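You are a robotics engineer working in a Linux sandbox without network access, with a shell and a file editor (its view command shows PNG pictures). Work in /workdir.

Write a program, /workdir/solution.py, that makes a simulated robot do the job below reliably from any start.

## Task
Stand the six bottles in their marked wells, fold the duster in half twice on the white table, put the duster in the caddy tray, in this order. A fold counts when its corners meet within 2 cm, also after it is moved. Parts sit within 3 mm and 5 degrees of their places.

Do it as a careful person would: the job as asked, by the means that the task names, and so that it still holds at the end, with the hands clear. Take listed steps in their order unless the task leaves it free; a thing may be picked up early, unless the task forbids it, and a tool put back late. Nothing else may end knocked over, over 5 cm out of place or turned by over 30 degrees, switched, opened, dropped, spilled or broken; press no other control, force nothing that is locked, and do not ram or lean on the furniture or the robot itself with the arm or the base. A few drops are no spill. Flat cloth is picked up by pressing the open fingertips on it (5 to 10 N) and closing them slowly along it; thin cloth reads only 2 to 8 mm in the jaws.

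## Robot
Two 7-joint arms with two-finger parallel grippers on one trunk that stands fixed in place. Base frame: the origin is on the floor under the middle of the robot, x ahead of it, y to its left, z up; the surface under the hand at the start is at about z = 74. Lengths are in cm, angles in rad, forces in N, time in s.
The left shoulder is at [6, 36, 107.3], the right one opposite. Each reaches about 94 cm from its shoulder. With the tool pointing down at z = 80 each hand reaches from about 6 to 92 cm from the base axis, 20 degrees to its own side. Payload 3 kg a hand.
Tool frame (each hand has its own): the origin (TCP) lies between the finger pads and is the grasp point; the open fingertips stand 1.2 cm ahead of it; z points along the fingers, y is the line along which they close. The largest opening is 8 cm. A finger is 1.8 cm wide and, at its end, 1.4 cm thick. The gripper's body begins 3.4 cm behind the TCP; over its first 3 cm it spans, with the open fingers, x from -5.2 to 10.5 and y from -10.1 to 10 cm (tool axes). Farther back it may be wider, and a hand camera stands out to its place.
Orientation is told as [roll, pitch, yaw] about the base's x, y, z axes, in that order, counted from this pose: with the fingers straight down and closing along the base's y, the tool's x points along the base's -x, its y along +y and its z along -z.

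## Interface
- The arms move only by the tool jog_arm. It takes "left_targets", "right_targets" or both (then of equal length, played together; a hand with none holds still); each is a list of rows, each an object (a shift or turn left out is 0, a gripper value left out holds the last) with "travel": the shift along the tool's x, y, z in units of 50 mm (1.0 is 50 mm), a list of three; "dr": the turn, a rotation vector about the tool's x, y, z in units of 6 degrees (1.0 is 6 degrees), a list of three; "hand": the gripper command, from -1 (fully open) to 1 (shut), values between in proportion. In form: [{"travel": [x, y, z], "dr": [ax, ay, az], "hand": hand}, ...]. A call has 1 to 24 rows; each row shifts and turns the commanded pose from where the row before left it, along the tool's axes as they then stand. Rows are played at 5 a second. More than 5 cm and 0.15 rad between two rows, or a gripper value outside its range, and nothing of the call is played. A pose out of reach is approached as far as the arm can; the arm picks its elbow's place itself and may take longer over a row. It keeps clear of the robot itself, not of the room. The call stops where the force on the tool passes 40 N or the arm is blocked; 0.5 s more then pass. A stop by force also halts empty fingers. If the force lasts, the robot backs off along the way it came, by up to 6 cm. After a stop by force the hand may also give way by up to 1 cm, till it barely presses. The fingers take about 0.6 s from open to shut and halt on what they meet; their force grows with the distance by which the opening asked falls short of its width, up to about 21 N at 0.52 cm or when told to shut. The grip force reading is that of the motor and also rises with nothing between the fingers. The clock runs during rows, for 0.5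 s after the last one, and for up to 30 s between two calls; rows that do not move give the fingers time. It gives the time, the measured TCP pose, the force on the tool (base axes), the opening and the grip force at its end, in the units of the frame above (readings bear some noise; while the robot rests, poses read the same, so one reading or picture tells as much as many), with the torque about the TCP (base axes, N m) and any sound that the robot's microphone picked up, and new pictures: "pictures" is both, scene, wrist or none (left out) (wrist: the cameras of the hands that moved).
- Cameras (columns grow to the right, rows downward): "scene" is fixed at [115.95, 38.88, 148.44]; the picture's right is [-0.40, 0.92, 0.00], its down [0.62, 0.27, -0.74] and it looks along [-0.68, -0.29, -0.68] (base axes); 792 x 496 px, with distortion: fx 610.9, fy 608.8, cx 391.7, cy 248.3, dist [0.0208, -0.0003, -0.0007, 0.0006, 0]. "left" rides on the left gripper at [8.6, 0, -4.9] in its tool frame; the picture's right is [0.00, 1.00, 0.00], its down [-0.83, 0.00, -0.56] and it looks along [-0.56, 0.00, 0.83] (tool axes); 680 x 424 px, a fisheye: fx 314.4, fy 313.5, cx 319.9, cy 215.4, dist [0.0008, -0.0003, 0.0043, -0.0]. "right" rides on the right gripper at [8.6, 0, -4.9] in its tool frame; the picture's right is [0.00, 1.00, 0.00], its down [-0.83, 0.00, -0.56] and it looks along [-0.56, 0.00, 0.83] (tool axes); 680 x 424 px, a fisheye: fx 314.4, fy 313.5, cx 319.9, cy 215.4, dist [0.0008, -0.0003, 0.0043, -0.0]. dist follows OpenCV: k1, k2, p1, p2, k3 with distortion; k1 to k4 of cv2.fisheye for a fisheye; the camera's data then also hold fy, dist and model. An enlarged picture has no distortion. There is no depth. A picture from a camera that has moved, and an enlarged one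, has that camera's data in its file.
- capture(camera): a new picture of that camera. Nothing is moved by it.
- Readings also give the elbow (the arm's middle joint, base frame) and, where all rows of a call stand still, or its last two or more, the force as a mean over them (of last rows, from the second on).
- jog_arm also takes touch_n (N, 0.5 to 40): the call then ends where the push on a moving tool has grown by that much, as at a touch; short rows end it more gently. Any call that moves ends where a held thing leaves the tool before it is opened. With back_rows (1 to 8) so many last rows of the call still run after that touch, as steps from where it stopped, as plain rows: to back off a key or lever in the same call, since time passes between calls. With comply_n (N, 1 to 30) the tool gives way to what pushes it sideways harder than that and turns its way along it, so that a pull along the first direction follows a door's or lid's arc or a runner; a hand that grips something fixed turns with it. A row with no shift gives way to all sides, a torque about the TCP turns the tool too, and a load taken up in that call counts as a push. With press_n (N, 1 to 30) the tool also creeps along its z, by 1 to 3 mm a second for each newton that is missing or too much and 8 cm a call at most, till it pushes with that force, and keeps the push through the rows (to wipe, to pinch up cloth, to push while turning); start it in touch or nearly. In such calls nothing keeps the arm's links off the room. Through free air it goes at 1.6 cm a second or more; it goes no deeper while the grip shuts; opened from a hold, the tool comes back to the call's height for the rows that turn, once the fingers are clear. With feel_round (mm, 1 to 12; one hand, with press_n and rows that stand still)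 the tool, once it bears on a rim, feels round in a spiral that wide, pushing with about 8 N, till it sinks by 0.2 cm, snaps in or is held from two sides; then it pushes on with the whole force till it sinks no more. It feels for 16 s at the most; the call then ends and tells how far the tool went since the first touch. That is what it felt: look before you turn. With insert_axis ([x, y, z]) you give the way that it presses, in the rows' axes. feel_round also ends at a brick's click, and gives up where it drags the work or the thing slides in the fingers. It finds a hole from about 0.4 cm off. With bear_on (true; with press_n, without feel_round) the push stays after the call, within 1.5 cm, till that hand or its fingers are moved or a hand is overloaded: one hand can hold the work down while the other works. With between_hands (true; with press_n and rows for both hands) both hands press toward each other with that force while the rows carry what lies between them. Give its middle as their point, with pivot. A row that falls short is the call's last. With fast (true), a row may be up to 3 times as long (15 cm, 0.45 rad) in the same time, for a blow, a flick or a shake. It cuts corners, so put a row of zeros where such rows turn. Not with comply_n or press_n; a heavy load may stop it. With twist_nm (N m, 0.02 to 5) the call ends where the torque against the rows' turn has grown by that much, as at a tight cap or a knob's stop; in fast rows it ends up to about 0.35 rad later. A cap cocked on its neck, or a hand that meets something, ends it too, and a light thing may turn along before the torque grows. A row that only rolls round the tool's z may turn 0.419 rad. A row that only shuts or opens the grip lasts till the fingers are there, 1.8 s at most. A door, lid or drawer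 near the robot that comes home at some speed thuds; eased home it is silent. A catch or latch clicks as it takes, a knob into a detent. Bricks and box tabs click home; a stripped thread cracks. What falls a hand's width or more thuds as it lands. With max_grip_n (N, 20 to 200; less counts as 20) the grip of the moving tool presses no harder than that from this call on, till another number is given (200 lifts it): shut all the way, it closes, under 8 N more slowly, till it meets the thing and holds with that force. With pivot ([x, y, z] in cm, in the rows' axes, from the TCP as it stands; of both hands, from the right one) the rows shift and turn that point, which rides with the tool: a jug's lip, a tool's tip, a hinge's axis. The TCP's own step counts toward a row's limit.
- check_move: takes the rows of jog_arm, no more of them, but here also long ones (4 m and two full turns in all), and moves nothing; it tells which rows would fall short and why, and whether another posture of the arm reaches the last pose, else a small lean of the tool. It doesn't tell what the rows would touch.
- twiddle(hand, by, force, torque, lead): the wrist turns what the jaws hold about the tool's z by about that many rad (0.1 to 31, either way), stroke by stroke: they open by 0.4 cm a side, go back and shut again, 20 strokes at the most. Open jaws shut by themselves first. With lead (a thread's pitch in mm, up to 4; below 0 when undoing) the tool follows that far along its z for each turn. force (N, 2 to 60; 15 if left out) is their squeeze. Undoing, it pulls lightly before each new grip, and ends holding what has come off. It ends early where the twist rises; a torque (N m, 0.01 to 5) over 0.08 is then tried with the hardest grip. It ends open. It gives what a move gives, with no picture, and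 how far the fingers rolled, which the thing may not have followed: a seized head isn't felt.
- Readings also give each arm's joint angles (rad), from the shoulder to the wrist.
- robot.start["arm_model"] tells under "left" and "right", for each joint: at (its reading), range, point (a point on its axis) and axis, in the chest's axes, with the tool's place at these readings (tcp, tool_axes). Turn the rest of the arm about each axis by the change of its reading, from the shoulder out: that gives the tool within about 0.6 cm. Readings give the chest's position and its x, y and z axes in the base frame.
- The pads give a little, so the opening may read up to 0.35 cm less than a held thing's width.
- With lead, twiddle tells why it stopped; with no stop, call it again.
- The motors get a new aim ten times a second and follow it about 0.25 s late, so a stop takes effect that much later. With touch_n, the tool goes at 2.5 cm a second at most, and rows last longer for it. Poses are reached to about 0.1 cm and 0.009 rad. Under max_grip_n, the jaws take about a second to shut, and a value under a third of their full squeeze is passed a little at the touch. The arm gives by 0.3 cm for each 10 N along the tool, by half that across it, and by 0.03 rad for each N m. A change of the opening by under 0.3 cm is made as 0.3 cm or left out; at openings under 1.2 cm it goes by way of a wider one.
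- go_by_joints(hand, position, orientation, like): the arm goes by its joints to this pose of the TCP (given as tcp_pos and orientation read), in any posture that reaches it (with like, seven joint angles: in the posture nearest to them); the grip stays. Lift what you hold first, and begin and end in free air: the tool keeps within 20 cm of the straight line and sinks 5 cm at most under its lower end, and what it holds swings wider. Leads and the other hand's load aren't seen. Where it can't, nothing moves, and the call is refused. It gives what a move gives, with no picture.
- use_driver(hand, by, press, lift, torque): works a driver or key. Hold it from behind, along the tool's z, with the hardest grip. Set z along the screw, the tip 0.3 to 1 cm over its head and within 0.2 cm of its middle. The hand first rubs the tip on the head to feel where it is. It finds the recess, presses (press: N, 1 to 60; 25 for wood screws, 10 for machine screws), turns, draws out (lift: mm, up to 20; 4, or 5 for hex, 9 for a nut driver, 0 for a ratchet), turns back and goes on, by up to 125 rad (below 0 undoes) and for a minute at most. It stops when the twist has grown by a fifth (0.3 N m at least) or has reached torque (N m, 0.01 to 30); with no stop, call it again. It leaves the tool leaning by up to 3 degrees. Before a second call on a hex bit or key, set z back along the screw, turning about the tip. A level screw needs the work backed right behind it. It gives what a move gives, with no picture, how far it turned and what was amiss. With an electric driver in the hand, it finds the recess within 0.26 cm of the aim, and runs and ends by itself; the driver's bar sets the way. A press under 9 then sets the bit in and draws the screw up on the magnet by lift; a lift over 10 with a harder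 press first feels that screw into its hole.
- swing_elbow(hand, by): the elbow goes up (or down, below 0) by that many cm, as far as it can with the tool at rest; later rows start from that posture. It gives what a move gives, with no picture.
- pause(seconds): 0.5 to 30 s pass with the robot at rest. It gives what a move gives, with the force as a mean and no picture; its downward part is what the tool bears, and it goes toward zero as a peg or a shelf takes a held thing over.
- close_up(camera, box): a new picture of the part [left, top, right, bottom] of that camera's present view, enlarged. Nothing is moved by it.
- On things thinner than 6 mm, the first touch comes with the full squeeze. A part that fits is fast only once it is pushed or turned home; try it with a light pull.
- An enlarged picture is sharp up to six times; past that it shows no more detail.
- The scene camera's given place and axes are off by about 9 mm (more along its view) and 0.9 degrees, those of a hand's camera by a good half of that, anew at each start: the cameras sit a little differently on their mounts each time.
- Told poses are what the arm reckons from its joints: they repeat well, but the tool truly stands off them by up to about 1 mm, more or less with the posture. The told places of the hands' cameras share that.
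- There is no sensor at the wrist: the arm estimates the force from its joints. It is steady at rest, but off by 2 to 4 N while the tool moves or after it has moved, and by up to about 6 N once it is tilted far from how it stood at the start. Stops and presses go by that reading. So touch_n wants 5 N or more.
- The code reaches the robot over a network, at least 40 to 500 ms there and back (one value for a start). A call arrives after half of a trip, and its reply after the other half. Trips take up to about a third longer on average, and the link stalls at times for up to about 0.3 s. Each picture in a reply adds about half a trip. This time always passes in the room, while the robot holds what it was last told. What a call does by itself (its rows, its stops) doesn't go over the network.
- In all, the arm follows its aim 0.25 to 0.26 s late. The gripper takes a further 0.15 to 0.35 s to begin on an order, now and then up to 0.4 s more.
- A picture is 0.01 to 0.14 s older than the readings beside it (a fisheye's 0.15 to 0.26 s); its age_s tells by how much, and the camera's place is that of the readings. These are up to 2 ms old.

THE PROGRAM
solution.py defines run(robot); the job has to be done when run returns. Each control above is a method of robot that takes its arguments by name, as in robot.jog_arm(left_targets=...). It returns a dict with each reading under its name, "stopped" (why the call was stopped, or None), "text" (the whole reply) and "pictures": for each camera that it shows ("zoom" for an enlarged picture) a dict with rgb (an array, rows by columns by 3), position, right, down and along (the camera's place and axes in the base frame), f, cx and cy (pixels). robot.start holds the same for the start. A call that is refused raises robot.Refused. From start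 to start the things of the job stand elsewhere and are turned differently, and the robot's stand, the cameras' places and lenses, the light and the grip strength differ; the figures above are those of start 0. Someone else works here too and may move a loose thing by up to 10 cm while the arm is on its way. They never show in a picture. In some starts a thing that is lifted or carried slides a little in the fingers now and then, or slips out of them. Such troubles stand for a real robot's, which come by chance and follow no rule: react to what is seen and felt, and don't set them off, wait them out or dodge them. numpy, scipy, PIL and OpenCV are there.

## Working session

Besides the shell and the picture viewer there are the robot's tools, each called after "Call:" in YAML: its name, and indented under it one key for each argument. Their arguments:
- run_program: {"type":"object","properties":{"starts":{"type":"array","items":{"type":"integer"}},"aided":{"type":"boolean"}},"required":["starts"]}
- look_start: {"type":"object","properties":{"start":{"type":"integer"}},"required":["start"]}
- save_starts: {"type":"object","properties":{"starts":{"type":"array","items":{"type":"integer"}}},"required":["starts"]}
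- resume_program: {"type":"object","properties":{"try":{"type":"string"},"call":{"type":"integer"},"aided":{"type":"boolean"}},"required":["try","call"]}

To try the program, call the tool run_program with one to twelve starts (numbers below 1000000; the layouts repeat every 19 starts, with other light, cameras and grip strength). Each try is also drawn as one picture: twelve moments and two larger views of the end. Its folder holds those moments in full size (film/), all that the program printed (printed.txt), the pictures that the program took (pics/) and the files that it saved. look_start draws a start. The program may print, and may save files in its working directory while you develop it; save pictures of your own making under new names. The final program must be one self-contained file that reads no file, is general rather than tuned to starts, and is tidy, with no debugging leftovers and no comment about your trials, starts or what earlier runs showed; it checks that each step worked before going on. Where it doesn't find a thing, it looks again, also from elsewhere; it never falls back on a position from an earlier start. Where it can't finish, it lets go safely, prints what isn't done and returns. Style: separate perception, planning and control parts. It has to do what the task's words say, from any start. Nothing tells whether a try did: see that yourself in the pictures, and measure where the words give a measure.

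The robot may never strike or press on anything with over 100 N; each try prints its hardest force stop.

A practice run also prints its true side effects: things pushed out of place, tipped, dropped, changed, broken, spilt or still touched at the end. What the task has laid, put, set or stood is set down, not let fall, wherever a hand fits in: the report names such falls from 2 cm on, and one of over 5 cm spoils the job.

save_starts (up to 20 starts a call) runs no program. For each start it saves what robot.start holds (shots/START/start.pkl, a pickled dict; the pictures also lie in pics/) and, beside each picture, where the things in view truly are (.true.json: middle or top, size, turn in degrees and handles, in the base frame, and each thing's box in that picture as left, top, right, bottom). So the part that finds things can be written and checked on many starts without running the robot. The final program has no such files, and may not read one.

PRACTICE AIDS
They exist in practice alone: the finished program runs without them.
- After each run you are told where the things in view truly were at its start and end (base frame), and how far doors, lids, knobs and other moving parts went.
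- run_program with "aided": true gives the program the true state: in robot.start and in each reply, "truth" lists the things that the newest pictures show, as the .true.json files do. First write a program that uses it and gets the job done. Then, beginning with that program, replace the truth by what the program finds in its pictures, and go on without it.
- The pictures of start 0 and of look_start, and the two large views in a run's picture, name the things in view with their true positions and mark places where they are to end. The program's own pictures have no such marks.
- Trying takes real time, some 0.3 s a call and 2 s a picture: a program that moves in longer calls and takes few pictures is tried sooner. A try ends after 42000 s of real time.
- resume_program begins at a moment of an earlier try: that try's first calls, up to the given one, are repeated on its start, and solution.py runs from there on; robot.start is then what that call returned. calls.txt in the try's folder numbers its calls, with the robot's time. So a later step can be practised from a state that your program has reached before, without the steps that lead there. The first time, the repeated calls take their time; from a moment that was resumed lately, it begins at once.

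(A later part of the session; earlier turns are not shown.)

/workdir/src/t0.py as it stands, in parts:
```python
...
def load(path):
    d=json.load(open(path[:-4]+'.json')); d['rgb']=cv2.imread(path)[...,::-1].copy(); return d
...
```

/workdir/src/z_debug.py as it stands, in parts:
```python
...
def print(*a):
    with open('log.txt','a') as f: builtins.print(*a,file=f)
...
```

```bash
cd /workdir; cat src/d_ctl.py
```

```text
# ======================================================================================
# Control
# ======================================================================================

class Setback(Exception):
    """A step did not work; the caller may look again and repeat it."""


class Arms:
    """Moves the hands through poses and keeps the newest readings."""

    def __init__(self, robot):
        self.robot, self.state = robot, robot.start

    def pose(self, hand="left"):
        axes = Rotation.from_euler("xyz", self.state[hand + "_orientation"]).as_matrix()
        return Pose(np.array(self.state[hand + "_tcp_pos"], float), axes @ FINGERS_DOWN)

    def gap(self, hand="left"):
        return self.state[hand + "_finger_gap"]

    def play(self, rows, **options):
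        """Play rows for each hand; returns why that was stopped, or None."""
        for first in range(0, max(map(len, rows.values())), 24):
            targets = {hand + "_targets": own[first:first + 24] for hand, own in rows.items()}
            self.state = self.robot.jog_arm(**targets, **options)
            if self.state["stopped"]:
                break
        return self.state["stopped"]

    def rows(self, paths, step, opening):
        """Rows that take the hands through their poses together, by step cm at most."""
        rows, now = {hand: [] for hand in paths}, {hand: self.pose(hand) for hand in paths}
        grip = {} if opening is None else {"hand": 1 - opening / 4}
        for goals in zip(*paths.values()):
            legs = {hand: (goal.place - now[hand].place, turn_between(now[hand].axes, goal.axes))
                    for hand, goal in zip(paths, goals)}
            count = max(int(max(length(shift) / step, length(by) / 0.14)) + 1
                        for shift, by in legs.values())
            for hand, (shift, by) in legs.items():
                rows[hand] += [{"travel": (shift @ now[hand].axes @ turn(by * i / count) / count / 5).tolist(),
                                "dr": (np.degrees(by) / count / 6).tolist(), **grip}
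                               for i in range(count)]
            now = dict(zip(paths, goals))
        return rows

    def follow(self, paths, step=4.5, opening=None):
        """Take hands through poses and make sure that they arrive."""
        for _ in range(3):
            stopped = self.play(self.rows(paths, step, opening))
            if stopped and "left the tool" not in stopped:
                raise Setback("a move was stopped: " + stopped)
            missed = [max(length(self.pose(hand).place - path[-1].place),
                          10 * length(turn_between(self.pose(hand).axes, path[-1].axes)))
                      for hand, path in paths.items()]
            if max(missed) < 0.5:
                return
            if stopped:
                raise Setback("the hand lost what it held")
            paths = {hand: path[-1:] for hand, path in paths.items()}
        raise Setback("a pose was out of reach")

    def move(self, *path, hand="left", **options):
        self.follow({hand: path}, **options)

    def settle(self, pose):
        """Take out the last fraction of a millimetre."""
        for _ in range(3):
            if length(self.pose().place - pose.place) < 0.025:
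                break
            self.play({"left": self.rows({"left": [pose]}, 1.0, None)["left"] + [{}]})

    def feel(self, pose, step, force=6):
        """Move gently; tells whether something was touched."""
        return bool(self.play(self.rows({"left": [pose]}, step, None), touch_n=force))

    def grip(self, opening, hands=("left",)):
        self.play({hand: [{"hand": 1 - opening / 4}] for hand in hands})

    def rise(self, z, hand="left"):
        pose = self.pose(hand)
        if pose.place[2] < z - 0.3:
            self.move(Pose(at_height(pose.place, z), pose.axes), hand=hand)

    def travel(self, pose, z, **options):
        """Go to a pose, no lower than z on the way."""
        now = self.pose()
        path = [Pose(at_height(end.place, z), end.axes) for end in (now, pose) if end.place[2] < z - 0.1]
        first, last = yaw_of(now.axes), yaw_of(pose.axes)
        if abs(last - first) > 2.5:
            halfway = at_height((now.place + pose.place) / 2, max(z, now.place[2], pose.place[2]))
            path.insert(int(now.place[2] < z - 0.1), Pose(halfway, hand_axes((first + last) / 2)))
        self.move(*path, pose, **options)

    def park(self):
        """Put the right hand high up and out of the left hand's way."""
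        self.rise(110, "right")
        self.move(Pose(np.array([45.0, -38.0, 114.0]), hand_axes()), hand="right")

    def picture(self):
        self.state = self.robot.jog_arm(left_targets=[{}] * 3, pictures="wrist")
        return self.state["pictures"]["left"]


def yaw_of(axes):
    """The hand's yaw, within the range through which the left wrist can turn."""
    upright = righting(-axes[:, 2]) @ axes
    return (heading(-upright[:, 0]) + 4.1) % (2 * math.pi) - 4.1


class Workplace:
    """What is known of the table and the things on it, and the looks that keep it fresh."""

    def __init__(self, arms):
        self.arms, self.reach = arms, Reach(arms.state, "left")
        self.mount, self.table = np.zeros(6), NOMINAL_TABLE
        self.caddy = self.edge = None
        self.loose, self.seated = {}, set()

    @property
    def over_bottles(self):
        return self.table + CADDY_FLOOR + TALLEST + FINGERTIP + 2

    def unseated(self):
        return [kind for kind in KINDS if kind not in self.seated]

    def obstacles(self, but=None):
        bottles = [*self.loose.values(), *map(self.caddy.seated, self.seated)]
        return np.vstack([np.zeros((0, 3))] + [surface_points(b) for b in bottles if b.kind != but])

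    def look(self, pose=None):
        if pose is not None:
            self.arms.travel(pose, self.over_bottles + 5)
        return View(self.arms.picture(), self.mount)

    def locate_caddy(self):
        rim = self.table + CADDY_HEIGHT
        for x, y in ((45, 32), (42, 15), (45, 45), (60, 25)):
            view = self.look(viewpoint([x, y, rim + 38], -QUARTER, 0.45))
            caddy = find_caddy(view, rim, self.unseated())
            if caddy is not None:
                self.caddy = caddy._replace(rim=rim)
                return view
        raise Setback("the caddy was not found")

    def calibrate(self):
        pictures = [self.locate_caddy().picture]
        wells = self.caddy.point(0, WELL_ROW)
        for eye, yaw, pitch in (((14, 0, 21), -math.pi, 0.6), ((0, 1, 21), -QUARTER, 0.1),
                                ((0, 18, 17), -QUARTER, 1.0), ((-12, 0, 21), 0.0, 0.6)):
            pictures.append(self.look(viewpoint(wells + eye, yaw, pitch)).picture)
        result = calibrate(pictures, self.caddy)
        if result is None:
            raise Setback("the views of the wells do not agree")
        self.mount, self.caddy = result
        self.table = self.caddy.rim - CADDY_HEIGHT

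    def survey(self):
        """Look along the table's left side for its edge and for the loose bottles."""
        side = self.caddy.point(0, WELL_ROW)[1] + 24 if self.edge is None else self.edge + 10
        xs, ys, views = np.arange(18, 102, 0.2), np.arange(side - 55, side - 5, 0.2), []
        for away, yaw, places in ((0, -QUARTER, (38, 57, 75)), (-22, 0.0, (25, 50))):
            views += [self.look(viewpoint([x, side + away, self.table + 28], yaw)) for x in places]
            edges = [find_table_edge(view, self.table, side - 20) for view in views[:3]]
            edges = [edge for edge in edges if edge is not None]
            self.edge = float(np.median(edges)) if edges else self.edge
            found = {kind: find_standing(views, kind, self.table, xs, ys) for kind in self.unseated()}
            self.loose = {kind: bottle for kind, bottle in found.items() if bottle is not None}
            if len(self.loose) == len(found):
                break
        if self.edge is None:
            raise Setback("the table's edge was not found")


class BottleWork:
    def __init__(self, arms, place):
        self.arms, self.place = arms, place

    def choose(self):
        """The loose bottle that is best taken next, and its grasp."""
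        place, options = self.place, []
        for kind, bottle in place.loose.items():
            grasp = plan_grasp(bottle, place.obstacles(but=kind), place.reach)
            if grasp is not None:
                options.append((grasp[0] + 0.02 * bottle.top[0], kind, grasp[1]))
        if not options:
            raise Setback("no bottle can be grasped")
        return min(options, key=lambda option: option[0])[1:]

    def sight(self, kind, grasp):
        """Look at a bottle and its neighbours from just above; returns the corrected grasp."""
        arms, place = self.arms, self.place
        hover = shifted(grasp, -6.5 * grasp.axes[:, 2])
        arms.travel(hover, place.over_bottles + 10 * length(grasp.axes[:2, 2]), opening=opening_for(kind))
        view, before = place.look(), place.loose[kind].top
        xs, ys = (np.arange(-12, 12, 0.15) + middle for middle in before[:2])
        bottle = find_standing([view], kind, place.table, xs[70:90], ys[70:90])
        if bottle is None:
            raise Setback(f"the {kind.name} bottle is no longer where it was")
        place.loose[kind] = bottle
        for other in set(place.loose) - {kind}:
            neighbour = find_standing([view], other, place.table, xs, ys)
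            if neighbour is not None and other.hue is not None:
                place.loose[other] = neighbour
        grasp = shifted(grasp, bottle.top - before)
        if hand_clearance(grasp, opening_for(kind), place.obstacles(but=kind)) < 0.1:
            raise Setback(f"something is in the way of the {kind.name} bottle")
        return grasp

    def check_grip(self, kind):
        if not -0.45 < self.arms.gap() - 2 * kind.radius < 0.1:
            raise Setback(f"the {kind.name} bottle is not in the fingers")

    def take(self, kind, grasp):
        """Grasp a standing bottle; returns it as it then stands in the fingers."""
        arms, place = self.arms, self.place
        arms.move(shifted(grasp, -4.2 * grasp.axes[:, 2]))
        if arms.feel(grasp, 0.5, force=8):
            raise Setback(f"the hand met something on its way to the {kind.name} bottle")
        arms.grip(0)
        self.check_grip(kind)
        bottle, seen = fit_bottle(place.look(), place.loose[kind], [AHEAD, LEFT], reaches=(10, 5, 2, 2))
        standing = place.loose.pop(kind)
        return bottle if seen > 0.5 else standing

    def inspect(self, bottle, hand):
        """Look at the held bottle; returns the view, the bottle and the hand's pose."""
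        self.check_grip(bottle.kind)
        view, now = self.place.look(), self.arms.pose()
        expected = carried(bottle, hand, now)
        seen = find_held(view, expected, now)
        if seen is None:
            raise Setback(f"the {bottle.kind.name} bottle is not seen in the fingers")
        slid = length(foot_of(seen) - foot_of(expected)) + length(seen.top - expected.top) > 0.4
        return view, seen if slid else expected, now

    def set_down(self, bottle, hand, foot):
        """Stand the held bottle on a point and let go."""
        arms = self.arms
        seat = holding_upright(bottle, hand, foot)
        arms.move(shifted(seat, 0.5 * UP), step=1.5)
        if not arms.feel(shifted(seat, -0.5 * UP), 0.15):
            raise Setback(f"the {bottle.kind.name} bottle met no table")
        arms.grip(opening_for(bottle.kind))
        arms.move(shifted(seat, -6.5 * seat.axes[:, 2]), step=2)
        self.place.loose[bottle.kind] = Bottle(bottle.kind, foot + bottle.kind.height * UP, UP)

    def bring_nearer(self, bottle):
        """Move a bottle that was taken with a leaning hand to where an upright hand reaches it."""
        arms, place, hand = self.arms, self.place, self.arms.pose()
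        spot = np.array([72, place.edge - 5, place.table])
        arms.move(shifted(hand, 1.5 * UP), holding_upright(bottle, hand, spot + 1.5 * UP), step=2)
        _, bottle, hand = self.inspect(bottle, hand)
        self.set_down(bottle, hand, spot)

    def lower_into_well(self, kind, rim, search):
        """Lower the held bottle till it stands, trying a little aside if it meets the rim."""
        arms, depth = self.arms, CADDY_HEIGHT - CADDY_FLOOR
        for aside in (0 * UP, AHEAD, -AHEAD, LEFT, -LEFT):
            aim = shifted(rim, search * aside)
            arms.settle(shifted(aim, 0.45 * UP))
            self.check_grip(kind)
            touched = arms.feel(shifted(aim, -(depth + 0.7) * UP), 0.2)
            if touched and arms.pose().place[2] < aim.place[2] - depth + 0.8:
                return True
            arms.move(shifted(aim, 0.45 * UP), step=1)
        return False

    def insert(self, bottle):
        """Carry the held bottle to its well and stand it there."""
        arms, place, kind, hand = self.arms, self.place, bottle.kind, self.arms.pose()
        lift = (TALLEST + CADDY_FLOOR - CADDY_HEIGHT + 1.3) * UP
        for attempt in range(4):
            yaw, well = place.caddy.yaw, place.caddy.well(kind)
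            lookout = holding_upright(bottle, hand, well + lift + 5.5 * direction(yaw), yaw)
            arms.travel(lookout, lookout.place[2])
            view, bottle, hand = self.inspect(bottle, hand)
            well = fit_well(view, kind, well)
            if well is None:
                place.locate_caddy()
                continue
            rim = holding_upright(bottle, hand, well, yaw)
            arms.move(shifted(rim, lift), shifted(rim, 1.0 * UP), step=3)
            if self.lower_into_well(kind, rim, 0.12 + 0.06 * attempt):
                arms.grip(opening_for(kind))
                arms.rise(place.over_bottles)
                place.seated.add(kind)
                return
        raise Setback(f"the {kind.name} bottle does not go into its well")

    def run(self):
        place = self.place
        place.survey()
        for _ in range(20):
            if not place.unseated():
                return
            try:
                kind, grasp = self.choose()
                grasp = self.sight(kind, grasp)
                bottle = self.take(kind, grasp)
                if grasp.axes[2, 2] > -0.99:
                    self.bring_nearer(bottle)
                else:
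                    self.insert(bottle)
            except Setback as setback:
                print("Looking again:", setback)
                self.arms.grip(5)
                place.survey()


class DusterWork:
    def __init__(self, arms, place):
        self.arms, self.place = arms, place

    def find(self, near, height, z=None):
        """Look down on the duster, from elsewhere too if need be."""
        place = self.place
        z = place.table + 0.2 if z is None else z
        for aside in ((0, 0), (0, 0), (-10, 8), (10, 8), (-25, 0)):
            eye = at_height(near[:2] + aside, place.table + height) - 0.35 * height * AHEAD
            cloth = find_duster(place.look(viewpoint(eye, 0.0, 0.45)), z)
            if cloth is not None:
                if cloth.whole and length(cloth.middle()[:2] - near[:2] - aside) < 5:
                    return cloth
                near = cloth.middle()
        raise Setback("the duster was not found")

    def check_hold(self, hands=("left",)):
        if any(self.arms.gap(hand) < 0.08 for hand in hands):
            raise Setback("the duster is not in the fingers")

    def both(self, *path, **options):
        self.arms.follow({hand: [poses[hand] for poses in path] for hand in SIDES}, **options)

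    def pinch(self):
        """Press the open fingertips on the cloth and close them slowly along it."""
        arms = self.arms
        for _ in range(4):
            arms.play({hand: [{}] * 4 for hand in SIDES}, press_n=PINCH_FORCE)
            if min(arms.state[hand + "_force"][2] for hand in SIDES) > PINCH_FORCE - 3:
                break
        for _ in range(4):
            count = max(2, round(1.5 * max(map(arms.gap, SIDES))))
            rows = {hand: [{"hand": 1 - gap / 4} for gap in np.linspace(arms.gap(hand), 0, count + 1)[1:]]
                    + [{"hand": 1}] * 2 for hand in SIDES}
            if not arms.play(rows, press_n=PINCH_FORCE):
                break
        self.check_hold(SIDES)

    def fold_first(self, cloth):
        arms, table = self.arms, self.place.table
        far_left, near_left, near_right, far_right = cloth.corners()
        middle = cloth.middle()
        yaw = heading(far_left + near_left - near_right - far_right) - QUARTER
        above = pinch_poses(middle, yaw, table + 32)
        arms.move(above["left"], opening=PINCH_OPENING)
        arms.move(above["right"], hand="right", opening=PINCH_OPENING)
        self.both(*(pinch_poses(middle, yaw, table + height) for height in (8, 2)))
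        self.pinch()
        path = first_fold_path(self.place.edge, table)
        self.both(pinch_poses(middle, yaw, table + 17), path[0], step=2)
        self.check_hold(SIDES)
        self.both(*path[1:], step=1.5)
        self.check_hold(SIDES)
        arms.grip(PINCH_OPENING, SIDES)
        self.both({hand: shifted(pose, 14 * UP) for hand, pose in path[-1].items()}, step=2.5)
        arms.park()

    def clamp(self, x, y):
        """Close the fingers, one above and one below, on what overhangs the table's edge."""
        arms, table, edge = self.arms, self.place.table, self.place.edge
        arms.travel(fingertips_at(x, edge + 8, table + 14, 0.8), table + 14, opening=7)
        arms.move(fingertips_at(x, edge + 6, table + 0.1, 1.3))
        arms.move(fingertips_at(x, y, table + 0.1, 1.3), step=1.5)
        arms.grip(0)
        self.check_hold()

    def let_go(self, away):
        """Open the fingers while drawing them off the cloth's end."""
        pose = self.arms.pose()
        travel = (pose.axes.T @ (1.5 * away + 0.5 * UP) / 4 / 5).tolist()
        self.arms.play({"left": [{"travel": travel, "hand": 1 - gap / 4} for gap in (1.5, 3, 4.5, 6)]})
        self.arms.move(shifted(pose, 3 * away + 6 * UP), shifted(pose, 3 * away + 13 * UP), step=3)

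    def lower_end(self):
        """The middle of the strip's end that lies on the table while the other end is held."""
        cloth = find_duster(self.place.look(), self.place.table + 0.2)
        if cloth is None:
            raise Setback("the strip's end was not seen")
        lying = Cloth(cloth.points[cloth.points[:, 1] < self.place.edge - 6], True)
        return lying.corners()[2:].mean(0)

    def fold_second(self, cloth):
        arms, table, edge = self.arms, self.place.table, self.place.edge
        x, end, _ = cloth.corners()[:2].mean(0)
        y = max(end - 1.9, edge + 0.2)
        self.clamp(x, y)
        drawn = edge + 6
        arms.move(fingertips_at(x, y + 1.3, table + 3, 1.1), fingertips_at(x, edge + 4, table + 9, 0.4),
                  fingertips_at(x, drawn, table + 13), step=2)
        for _ in range(3):
            self.check_hold()
            lower = self.lower_end()
            short = edge - 12.3 - lower[1]
            if short < 0.3:
                break
            drawn += short
            arms.move(fingertips_at(x, drawn, table + 13), step=1)
        arms.move(fingertips_at(x, edge + 1, table + 13.3), step=1.7)
        lower = self.lower_end()
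        x, y = lower[0], lower[1] + 1.6 + (end - y)
        arms.move(fingertips_at(x, edge - 3.5, table + 10), fingertips_at(x, y + 1.5, table + 5.5),
                  fingertips_at(x, y, table + 2.5), step=1.7)
        self.check_hold()
        self.let_go(-LEFT)

    def put_in_tray(self, cloth):
        arms, table, edge = self.arms, self.place.table, self.place.edge
        x, crease, _ = cloth.corners()[:2].mean(0)
        self.clamp(x, max(crease - 2.0, edge + 0.2))
        tray = self.place.caddy.point(0, TRAY_MIDDLE)
        arms.move(fingertips_at(x, edge + 0.5, table + 4, 1.1), fingertips_at(x, edge, table + 11, 0.4),
                  fingertips_at(x, edge - 2, table + 17), step=2.5)
        self.check_hold()
        path = [fingertips_at(tray[0] + ahead, tray[1], table + height, yaw=QUARTER) for ahead, height in
                ((22.5, 17), (10.5, 17), (4.5, 11.5), (-2.5, 5.5), (-3.9, 3.2))]
        arms.move(path[0], step=2.5)
        self.check_hold()
        arms.move(*path[1:], step=1.7)
        self.let_go(-AHEAD)

    def run(self):
        place = self.place
        cloth = self.find(np.array([72, place.edge - 28]), 36)
        self.fold_first(cloth)
        cloth = self.find(np.array([64, place.edge - 11]), 32)
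        self.fold_second(cloth)
        cloth = self.find(np.array([64, place.edge - 4]), 26)
        self.put_in_tray(cloth)
        cloth = self.find(place.caddy.point(0, TRAY_MIDDLE), 26, place.table + CADDY_FLOOR + 0.4)


def run(robot):
    arms = Arms(robot)
    place = Workplace(arms)
    arms.park()
    place.calibrate()
    BottleWork(arms, place).run()
    DusterWork(arms, place).run()
```

```bash
cd /workdir; ls runs | tail -20; cat runs/032_start24/log.txt | cut -c1-260 | head -70
```

```text
026_start0
027_start0
028_start0
029_start0
030_start11
030_start7
031_start1
031_start13
031_start4
031_start7
032_start21
032_start22
032_start24
032_start26
032_start27
032_start28
032_start30
032_start31
032_start35
032_start37
[24] mount [-0.33 -0.23  0.03] [-0.89 -0.31 -0.61] [39.53 13.29 -0.   77.02] [39.5, 13.3, 75.5]
[36] survey edge 37.98640613980195 [0.185, 0.543, -0.281, 1.583, 0.171, 1.035, -1.714]
    oil [63.35 29.05 82.62] err [ 0.05 -0.15  0.02] tilt 0
    cleaner [70.76 32.78 82.62] err [ 0.16 -0.12  0.02] tilt 0
    navy paint [42.25 33.36 81.62] err [ 0.05 -0.04  0.02] tilt 0
    grey paint [88.94 34.11 81.62] err [ 0.24 -0.19  0.02] tilt 0
    stain [33.64 34.87 82.12] err [ 0.04 -0.03  0.07] tilt 0
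    glue [48.99 30.5  82.62] err [0.09 0.1  0.02] tilt 0
[42] sight stain [33.65 34.89 80.32] yaw 0.0 z [ 0.  0. -1.] err [ 0.05 -0.01  0.07] tilt 0
[46]   feel False [-0.03 -0.02 -0.  ]
[48] took stain [-0.01  0.02 -1.8 ] 2.21 err [ 0.04 -0.01 -0.03] tilt 0 [1.918, 0.819, -1.379, 2.932, 1.56, 0.801, -0.932]
Looking again: the stain bottle is not in the fingers
[70] survey edge 37.98640613980209 [1.578, 0.703, -1.499, 2.178, 0.82, 1.073, -0.375]
    oil [63.41 28.96 82.62] err [ 0.11 -0.24  0.02] tilt 0
    cleaner [70.77 32.73 82.62] err [ 0.17 -0.17  0.02] tilt 0
    navy paint [42.22 33.32 81.62] err [ 0.02 -0.08  0.02] tilt 0
    grey paint [88.98 34.05 81.62] err [ 0.28 -0.25  0.02] tilt 0
    glue [48.96 30.3  82.62] err [ 0.06 -0.1   0.02] tilt 0
[76] sight navy paint [42.25 33.37 79.82] yaw 0.0 z [ 0.  0. -1.] err [ 0.05 -0.03  0.02] tilt 0
[80]   feel False [ 0.04  0.1  -0.01]
[82] took navy paint [ 0.11  0.03 -1.81] 2.75 err [0.02 0.05 0.02] tilt 0 [1.531, 0.632, -1.178, 2.693, 1.302, 0.595, -0.813]
[86] held dtop [-0.17  0.    0.07] dfoot [-0.08 -0.01  0.07] err [ 0.12 -0.02 -0.1 ] tilt 0 2.75
[92]   stop stopped in row 17 (left hand): the force on the tool changed by as much as was asked; the  [41.01 23.73 80.4 ] [-0.4, 1.0, -1.0] 2.75
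[92]   feel True [ 0.01 -0.06  0.69]
[94] seated navy paint
[98] sight glue [48.96 30.4  80.82] yaw 0.0 z [ 0.  0. -1.] err [0.06 0.   0.02] tilt 0
[102]   feel False [ 0.06  0.04 -0.07]
[104] took glue [ 0.05  0.02 -1.82] 1.96 err [0.08 0.07 0.02] tilt 0 [1.431, 0.691, -1.134, 2.503, 1.178, 0.677, -0.679]
[107] held dtop [-0.18 -0.    0.08] dfoot [-0.09 -0.05  0.08] err [ 0.15 -0.03 -0.06] tilt 0 1.96
[113]   stop stopped in row 6 (left hand): the force on the tool changed by as much as was asked; the c [28.91 23.72 83.6 ] [1.1, 1.8, -0.3] 1.96
[113]   feel True [-0.02 -0.06  2.9 ]
[118]   stop stopped in row 6 (left hand): the force on the tool changed by as much as was asked; the c [29.12 23.76 83.54] [0.7, 0.9, 0.0] 1.96
[118]   feel True [ 0.07 -0.02  2.84]
[123]   stop stopped in row 6 (left hand): the force on the tool changed by as much as was asked; the c [28.77 23.75 83.63] [0.9, 1.4, 0.8] 1.96
[123]   feel True [-0.04 -0.03  2.93]
[128]   stop stopped in row 6 (left hand): the force on the tool changed by as much as was asked; the c [28.97 23.89 83.59] [-0.6, 1.6, 1.2] 1.96
[128]   feel True [ 0.04 -0.01  2.89]
[134]   stop stopped in row 6 (left hand): the force on the tool changed by as much as was asked; the c [28.96 23.67 83.59] [-1.1, 0.2, -0.8] 1.96
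[134]   feel True [0.03 0.01 2.89]
[137] held dtop [-0.77 -0.04  0.03] dfoot [ 1.49 -0.02 -0.27] err [ 0.14  0.02 -0.01] tilt 15 1.96
Looking again: a pose was out of reach
[159] survey edge 37.986406139802234 [1.557, 1.229, -1.674, 2.131, 1.225, 1.471, -0.581]
    oil [63.37 29.12 82.62] err [ 0.07 -0.08  0.02] tilt 0
    cleaner [70.78 32.74 82.62] err [ 0.18 -0.16  0.02] tilt 0
    grey paint [89.   34.06 81.62] err [ 0.3  -0.24  0.02] tilt 0
[163] sight oil [63.38 29.17 80.82] yaw 0.0 z [ 0.  0. -1.] err [ 0.08 -0.03  0.02] tilt 0
[167]   feel False [ 0.02  0.04 -0.03]
[170] took oil [ 0.05  0.01 -1.81] 3.34 err [ 0.14 -0.02  0.02] tilt 0 [1.306, 1.365, -1.337, 1.998, 1.478, 1.271, -0.654]
[173] held dtop [-0.04  0.01  0.01] dfoot [-0.08  0.01  0.01] err [ 0.13 -0.03  0.01] tilt 0 3.34
[181]   stop stopped in row 16 (left hand): the force on the tool changed by as much as was asked; the  [49.84 23.86 81.4 ] [0.2, 1.2, -0.6] 3.34
[181]   feel True [-0.01  0.07  0.69]
[183] seated oil
[186] sight cleaner [70.66 32.94 80.82] yaw 0.0 z [ 0.  0. -1.] err [0.06 0.04 0.02] tilt 0
[189]   feel False [-0.04 -0.08 -0.04]
[192] took cleaner [-0.06  0.03 -1.8 ] 2.95 err [ 0.11 -0.01  0.02] tilt 1 [1.056, 1.4, -1.321, 1.717, 1.429, 1.306, -0.623]
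[196] held dtop [-0.09 -0.    0.02] dfoot [-0.07  0.01  0.02] err [ 0.18 -0.   -0.01] tilt 1 2.95
[205]   stop stopped in row 17 (left hand): the force on the tool changed by as much as was asked; the  [45.17 23.82 81.41] [-0.5, 0.0, 0.5] 2.95
[205]   feel True [0.05 0.03 0.69]
[207] seated cleaner
[211] sight grey paint [88.75 34.32 79.52] yaw -0.02 z [ 0.3  -0.01 -0.96] err [0.05 0.02 0.02] tilt 0
[214]   feel False [-0.12  0.05 -0.13]
[217] took grey paint [-0.74  0.04 -2.09] 2.48 err [0.04 0.03 0.02] tilt 0 [0.553, 1.517, -1.164, 0.956, 1.41, 1.002, -0.431]
[220] held dtop [-0.11 -0.01  0.09] dfoot [-0.05 -0.01  0.07] err [ 0.17 -0.02 -0.03] tilt 0 2.48
[224]   stop stopped in row 7 (left hand): the force on the tool changed by as much as was asked; the c [71.92 33.   79.43] [0.0, -1.0, -1.4] 2.48
[224]   feel True [0.01 0.05 0.52]
[228] sight grey paint [72.01 32.98 79.82] yaw 0.0 z [ 0.  0. -1.] err [ 0.11 -0.02  0.02] tilt 0
[232]   feel False [-0.03 -0.02 -0.06]
[234] took grey paint [-0.04  0.02 -1.85] 2.46 err [ 0.14 -0.02  0.02] tilt 0 [0.953, 1.255, -1.157, 1.663, 1.267, 1.152, -0.583]
[238] held dtop [ 0.07 -0.02 -0.04] dfoot [-0.02 -0.   -0.04] err [0.11 0.02 0.03] tilt 0 2.46
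[247]   stop stopped in row 17 (left hand): the force on the tool changed by as much as was asked; the  [36.74 23.76 80.39] [0.0, 1.1, 0.6] 2.46
```

```bash
cd /workdir; ls runs/032_start24 runs/032_start24/film; head -c 3000 runs/032_start24/calls.txt
```

```text
runs/032_start24:
calls.txt
film
film.png
log.txt
pics
printed.txt
solution.py

runs/032_start24/film:
00_0s.png
01_24s.png
02_54s.png
03_80s.png
04_103s.png
05_130s.png
06_173s.png
07_216s.png
08_268s.png
09_333s.png
10_436s.png
11_542s.png
1 1.2 s jog_arm
2 3.6 s jog_arm
3 6.6 s jog_arm
4 7.7 s jog_arm
5 11.0 s jog_arm
6 12.2 s jog_arm
7 15.5 s jog_arm
8 16.7 s jog_arm
9 18.9 s jog_arm
10 20.1 s jog_arm
11 23.2 s jog_arm
12 24.4 s jog_arm
13 29.0 s jog_arm
14 30.2 s jog_arm
15 31.9 s jog_arm
16 33.1 s jog_arm
17 34.5 s jog_arm
18 35.7 s jog_arm
19 41.4 s jog_arm
20 42.5 s jog_arm
21 43.6 s jog_arm
22 46.0 s jog_arm
23 47.1 s jog_arm
24 48.3 s jog_arm
25 50.2 s jog_arm
26 51.2 s jog_arm
27 54.3 s jog_arm
28 55.5 s jog_arm
29 57.4 s jog_arm
30 58.6 s jog_arm
31 60.3 s jog_arm
32 61.4 s jog_arm
33 65.7 s jog_arm
34 66.9 s jog_arm
35 68.9 s jog_arm
36 70.0 s jog_arm
37 74.3 s jog_arm
38 76.2 s jog_arm
39 77.2 s jog_arm
40 79.5 s jog_arm
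41 81.2 s jog_arm
42 82.4 s jog_arm
43 84.3 s jog_arm
44 85.5 s jog_arm
45 87.3 s jog_arm
46 88.3 s jog_arm
47 92.2 s jog_arm
48 93.6 s jog_arm
49 94.5 s jog_arm
50 96.5 s jog_arm
51 97.7 s jog_arm
52 99.3 s jog_arm
53 101.7 s jog_arm
54 102.9 s jog_arm
55 104.1 s jog_arm
56 106.2 s jog_arm
57 107.3 s jog_arm
58 109.2 s jog_arm
59 110.2 s jog_arm
60 111.2 s jog_arm
61 112.9 s jog_arm
62 113.7 s jog_arm
63 114.6 s jog_arm
64 115.6 s jog_arm
65 116.6 s jog_arm
66 118.3 s jog_arm
67 119.1 s jog_arm
68 120.1 s jog_arm
69 121.0 s jog_arm
70 122.7 s jog_arm
71 123.5 s jog_arm
72 124.5 s jog_arm
73 125.5 s jog_arm
74 126.5 s jog_arm
75 128.2 s jog_arm
76 128.9 s jog_arm
77 129.9 s jog_arm
78 130.9 s jog_arm
79 131.8 s jog_arm
80 133.5 s jog_arm
81 134.3 s jog_arm
82 135.7 s jog_arm
83 136.9 s jog_arm
84 138.2 s jog_arm
85 138.9 s jog_arm
86 139.7 s jog_arm
87 140.9 s jog_arm
88 144.0 s jog_arm
89 145.2 s jog_arm
90 146.9 s jog_arm
91 148.1 s jog_arm
92 149.7 s jog_arm
93 150.9 s jog_arm
94 155.0 s jog_arm
95 156.2 s jog_arm
96 158.1 s jog_arm
97 159.3 s jog_arm
98 162.2 s jog_arm
99 163.3 s jog_arm
100 164.3 s jog_arm
101 166.7 s jog_arm
102 168.3 s jog_arm
103 169.5 s jog_arm
104 171.4 s jog_arm
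105 172.6 s jog_arm
106 174.3 s jog_arm
107 175.3 s jog_arm
108 176.3 s jog_arm
109 177.3 s jog_arm
110 181.1 s jog_arm
111 182.2 s jog_arm
112 183.2 s jog_arm
113 185.0 s jog_arm
114 186.2 s jog_arm
115 187.1 s jog_arm
116 189.4 s jog_arm
117 191.3 s jog_arm
118 192.5 s jog_arm
119 194.8 s jog_arm
120 195.9 s jog_arm
121 197.7 s jog_arm
122 198.7 s jog_arm
123 199.6 s jog_arm
124 200.6 s jog_arm
125 204.6 s jog_arm
126 205.8 s jog_arm
127 206.8 s jog_arm
128 209.9 s jog_arm
129 211.1 s jog_arm
130 212.0 s jog_arm
131 214.3 s jog_arm
132 215.5 s jog_arm
133 216.7 s jog_arm
134 219.3 s jog_arm
135 220.5 s jog_arm
136 221.5 s jog_arm
137 223.6 s jog_arm
138 224.6 s jog_arm
139 226.0 s jog_arm
140 227.4 s jog_arm
141 228.5 s jog_arm
142 229.4 s jog_arm
143 231.8 s jog_arm
144 232.9 s jog_arm
145 234.1 s jog_arm
146 236.8 s jog_arm
147 238.0 s jog_arm
148 239.7 s jog_arm
149 240.9 s jog_arm
150 241.9 s jog_arm
151 242.8 s jog_arm
152 246.7 s jog_arm
153 247.7 s jog_arm
154 248.7 s jog_arm
155 249.8 s jog_arm
156 253.2 s jog_arm
157 254.5 s jog_arm
158 257.0 s jog_arm
159 
```

```bash
cd /workdir; ls runs/032_start24/pics | head -40; cat runs/032_start24/printed.txt | head -20; cat dev/mos.py
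```

```text
000_left.json
000_left.png
000_right.json
000_right.png
000_scene.json
000_scene.png
005_left.json
005_left.png
007_left.json
007_left.png
010_left.json
010_left.png
013_left.json
013_left.png
015_left.json
015_left.png
018_left.json
018_left.png
021_left.json
021_left.png
023_left.json
023_left.png
027_left.json
027_left.png
032_left.json
032_left.png
037_left.json
037_left.png
039_left.json
039_left.png
042_left.json
042_left.png
045_left.json
045_left.png
047_left.json
047_left.png
050_left.json
050_left.png
055_left.json
055_left.png
^^^^^^^^^^^^^^^^^^^^^^^^^^^^^^^^^^^^^^^^^^^^^^
  File "solution.py", line 637, in move
    self.follow({hand: path}, **options)
    ~~~~~~~~~~~^^^^^^^^^^^^^^^^^^^^^^^^^
  File "solution.py", line 634, in follow
    raise Setback("a pose was out of reach")
<run_path>.Setback: a pose was out of reach

import sys,glob,cv2,numpy as np
# mos.py cols width files...
cols=int(sys.argv[1]); w=int(sys.argv[2]); fs=sys.argv[3:]; h=int(w*424/680)
ims=[]
for f in fs:
    im=cv2.imread(f); s=min(w/im.shape[1],h/im.shape[0]); im=cv2.resize(im,None,fx=s,fy=s,interpolation=cv2.INTER_AREA)
    o=np.zeros((h,w,3),np.uint8); o[:im.shape[0],:im.shape[1]]=im[:h,:w]; cv2.putText(o,f.split('/')[-1][:-4],(4,16),0,0.5,(0,0,255),1); ims.append(o)
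ims+=[np.zeros_like(ims[0])]*(-len(ims)%cols)
cv2.imwrite('/workdir/tmp/a.png',np.vstack([np.hstack(ims[i:i+cols]) for i in range(0,len(ims),cols)]))
```

View /workdir/runs/032_start24/film/02_54s.png

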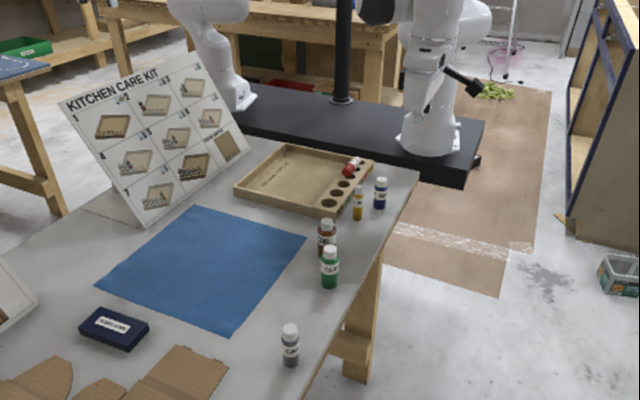

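```bash
cd /workdir/runs/032_start24/pics; python /workdir/dev/mos.py 2 680 021_left.png 023_left.png 027_left.png 032_left.png 037_left.png 039_left.png; for f in 021 023 027 032 037 039; do python -c "
import json;d=json.load(open('${f}_left.json'));print('$f',{k:d[k] for k in d if k in ('position','time_s','age_s')})"; done; ls | grep png | tr '\n' ' '
```

```text
021 {'position': [57.08, 47.74, 102.07], 'age_s': 0.181}
023 {'position': [75.07, 47.75, 102.06], 'age_s': 0.159}
027 {'position': [25.1, 35.04, 91.86], 'age_s': 0.157}
032 {'position': [25.13, 34.87, 85.23], 'age_s': 0.157}
037 {'position': [38.15, 48.01, 101.95], 'age_s': 0.179}
039 {'position': [57.06, 47.93, 102.12], 'age_s': 0.154}
000_left.png 000_right.png 000_scene.png 005_left.png 007_left.png 010_left.png 013_left.png 015_left.png 018_left.png 021_left.png 023_left.png 027_left.png 032_left.png 037_left.png 039_left.png 042_left.png 045_left.png 047_left.png 050_left.png 055_left.png 057_left.png 066_left.png 072_left.png 074_left.png 104_left.png 111_left.png 114_left.png 116_left.png 119_left.png 121_left.png 123_left.png 128_left.png 130_left.png 141_left.png 145_left.png 148_left.png 158_left.png 163_left.png 165_left.png 172_left.png 176_left.png 178_left.png 190_left.png 192_left.png 194_left.png 196_left.png 199_left.png 202_left.png 204_left.png 206_left.png 209_left.png 211_left.png 214_left.png 217_left.png 219_left.png 221_left.png 223_left.png 227_left.png 229_left.png 231_left.png 233_left.png 235_left.png 239_left.png 241_left.png 243_left.png 245_left.png 247_left.png 251_left.png 253_left.png 255_left.png 257_left.png 259_left.png 263_left.png 265_left.png 267_left.png 269_left.png 271_left.png 275_left.png 277_left.png 279_left.png 281_left.png 283_left.png 286_left.png 289_left.png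 291_left.png 293_left.png 295_left.png 298_left.png 300_left.png 303_left.png 305_left.png 307_left.png 310_left.png 312_left.png 314_left.png 317_left.png 319_left.png 322_left.png 324_left.png 326_left.png 328_left.png 330_left.png 334_left.png 336_left.png 338_left.png 340_left.png 342_left.png 344_left.png 
```

View /workdir/tmp/a.png

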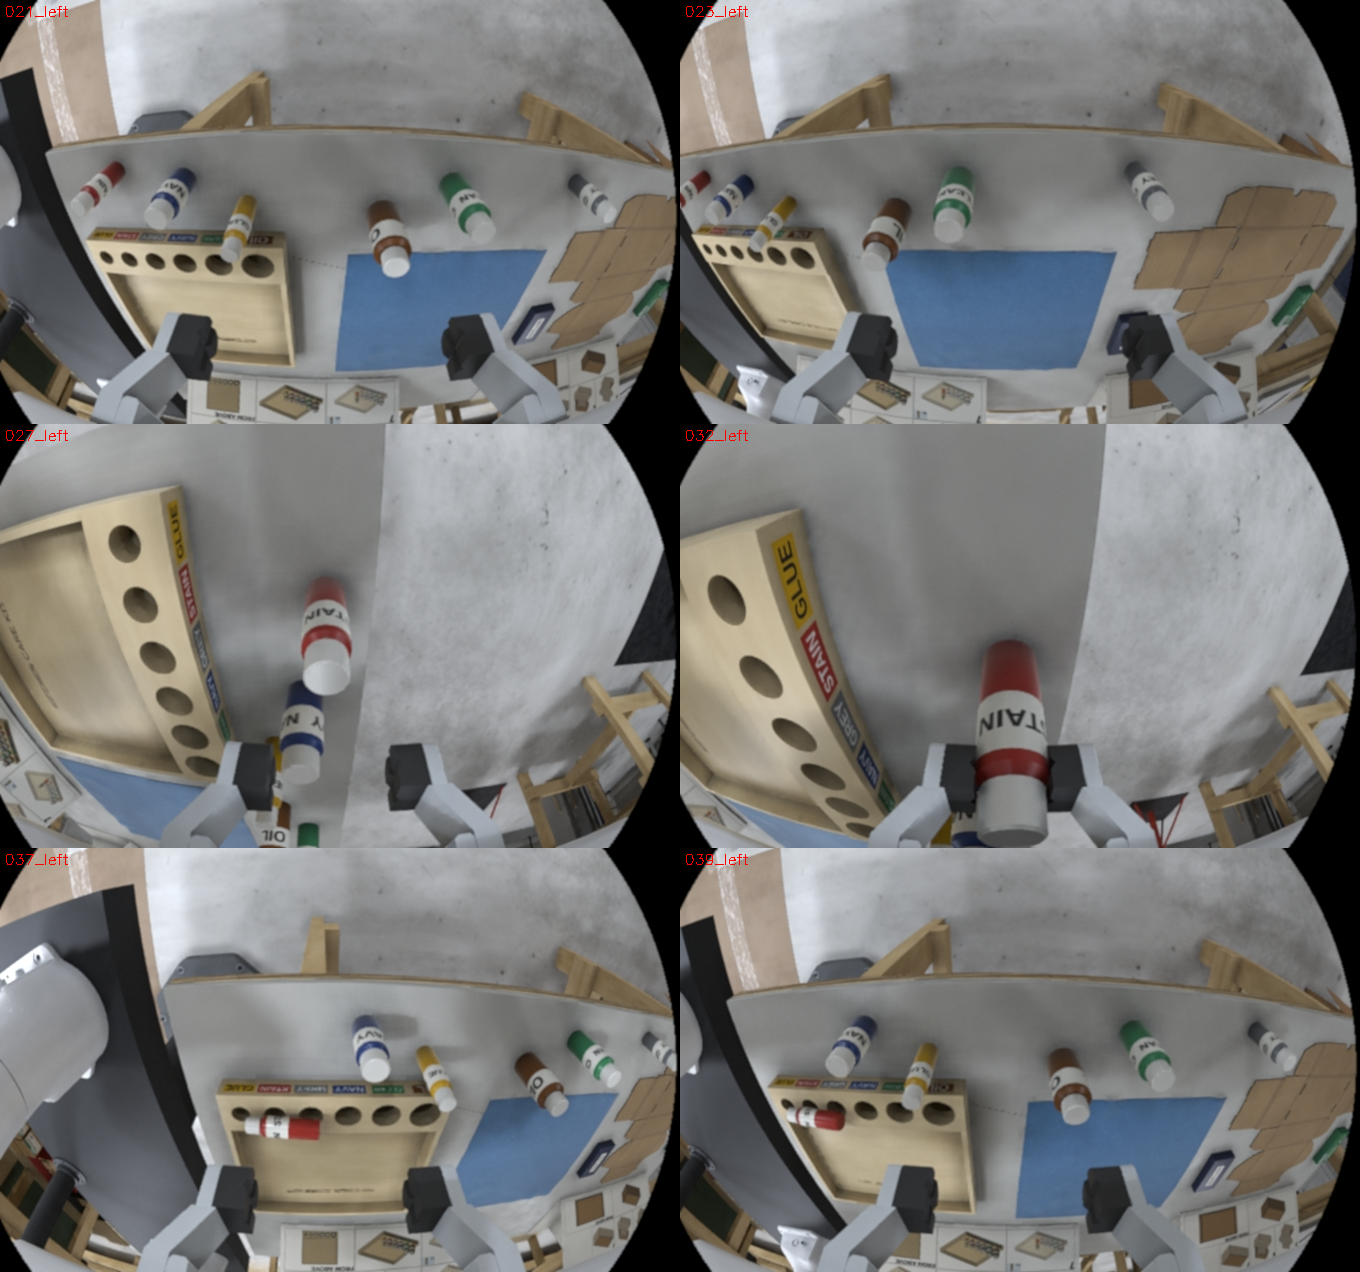

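```bash
cd /workdir; cp solution.py tmp/sol_032.py; cat > solution.py <<'E'
def run(robot):
    print(robot.start['text'][:1500])
    r=robot.jog_arm(left_targets=[{}]*3,pictures='wrist')
    print(r['left_finger_gap'],r['left_grip_force'])
    for t in (r.get('truth') or []):
        if 'stain' in t['name']: print(t)
E
```

```text
(no output)
```

Call:
resume_program:
  try: "032_start24"
  call: 25
  aided: true

```text
start 24: the program ran to its end; ended at 51 s after 1 calls; force stops 0; side effects: care stain is still touched; picture: runs/033_start24/film.png
truly, at the start (base frame, cm): wood oil bottle middle [63.3, 29.2, 78.3], turned 92.0 degrees; door cleaner bottle middle [70.6, 32.9, 78.3], turned 158.0 degrees; navy paint bottle middle [42.2, 33.4, 77.8], turned 171.0 degrees; grey paint bottle middle [88.7, 34.3, 77.8], turned -22.0 degrees; cherry stain bottle middle [33.6, 34.9, 78.0], turned -100.0 degrees; wood glue bottle middle [48.9, 30.4, 78.3], turned 173.0 degrees; duster middle [74.5, 8.6, 74.1], its own corners [[89.1, 23.3, 74.1], [59.8, 23.3, 74.2], [59.6, -6.4, 74.1], [89.4, -6.3, 74.2]], 100% lying open; white table top [84.0, 4.0, 74.0], turned -180.0 degrees; caddy tray top [39.5, 10.8, 74.6], turned -180.0 degrees; leaflet middle [51.2, -18.7, 87.3], turned 179.0 degrees; care caddy middle [39.5, 13.3, 75.5], turned -180.0 degrees
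truly, at the end (base frame, cm): wood oil bottle middle [63.3, 29.2, 78.3], turned 92.0 degrees; door cleaner bottle middle [70.6, 32.9, 78.3], turned 158.0 degrees; navy paint bottle middle [42.2, 33.4, 77.8], turned 171.0 degrees; grey paint bottle middle [88.7, 34.3, 77.8], turned -22.0 degrees; cherry stain bottle middle [38.1, 23.7, 86.5], turned -102.0 degrees; wood glue bottle middle [48.9, 30.4, 78.3], turned 173.0 degrees; duster middle [74.5, 8.6, 74.1], its own corners [[89.1, 23.3, 74.1], [59.8, 23.3, 74.2], [59.6, -6.4, 74.1], [89.4, -6.3, 74.2]], 100% lying open; white table top [84.0, 4.0, 74.0], turned -180.0 degrees; caddy tray top [39.5, 10.8, 74.6], turned -180.0 degrees; care caddy middle [39.5, 13.3, 75.5], turned -180.0 degrees; leaflet middle [51.2, -18.7, 87.3], turned 179.0 degrees
truly, parts that move: brown mailer right inner wall turns from 90 (shut) to 0 (open) degrees: 0 at the start, 0 to 0 on the way, 0 at the end; brown mailer right wall top turns from 90 (shut) to 0 (open) degrees: 0 at the start, 0 to 0 on the way, 0 at the end; brown mailer right front ear turns from 90 (shut) to 0 (open) degrees: -0 at the start, -0 to -0 on the way, -0 at the end; brown mailer right outer wall turns from 90 (shut) to 0 (open) degrees: -0 at the start, -0 to -0 on the way, -0 at the end
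time_s: 50.2
left_tcp_pos: [38.15, 23.81, 90.77]
left_orientation: [0.001, 0.002, -0.005]
left_force: [1.6, 1.0, -0.5]
left_wrist_torque: [-0.13, 0.04, -0.09]
left_finger_gap: 1.81
left_grip_force: 45.2
left_joint angles: [2.311, 1.0, -1.777, 2.787, 1.168, 1.108, -0.443]
left_elbow: [-5.41, 11.6, 125.81]
right_tcp_pos: [45.01, -38.01, 114.0]
right_orientation: [0.0, -0.002, -0.002]
right_force: [2.3, -0.5, 1.3]
right_wrist_torque: [-0.15, 0.25, -0.14]
right_finger_gap: 8.0
right_grip_force: 0.1
right_joint angles: [0.244, -0.548, -0.25, 2.412, -0.136, 1.264, 0.072]
right_elbow: [-2.8, -40.3, 138.39]
left joints allow a turn about the tool's z of: [3.665, -2.618]
chest position: [-0.01, 0.01, 107.3]
chest axes: [[1.0, 0.0, 0.0], [0.0, 1.0, -0.0001], [0.0, 0.0001, 1.0]]
1.81 44.9
{'name': 'cherry stain bottle', 'centre': [38.1, 23.7, 86.5], 'size': [2.4, 2.4, 8.1], 'yaw': -102.0, 'tilt': 0, 'foot_top_z': [82.5, 90.6]}
```

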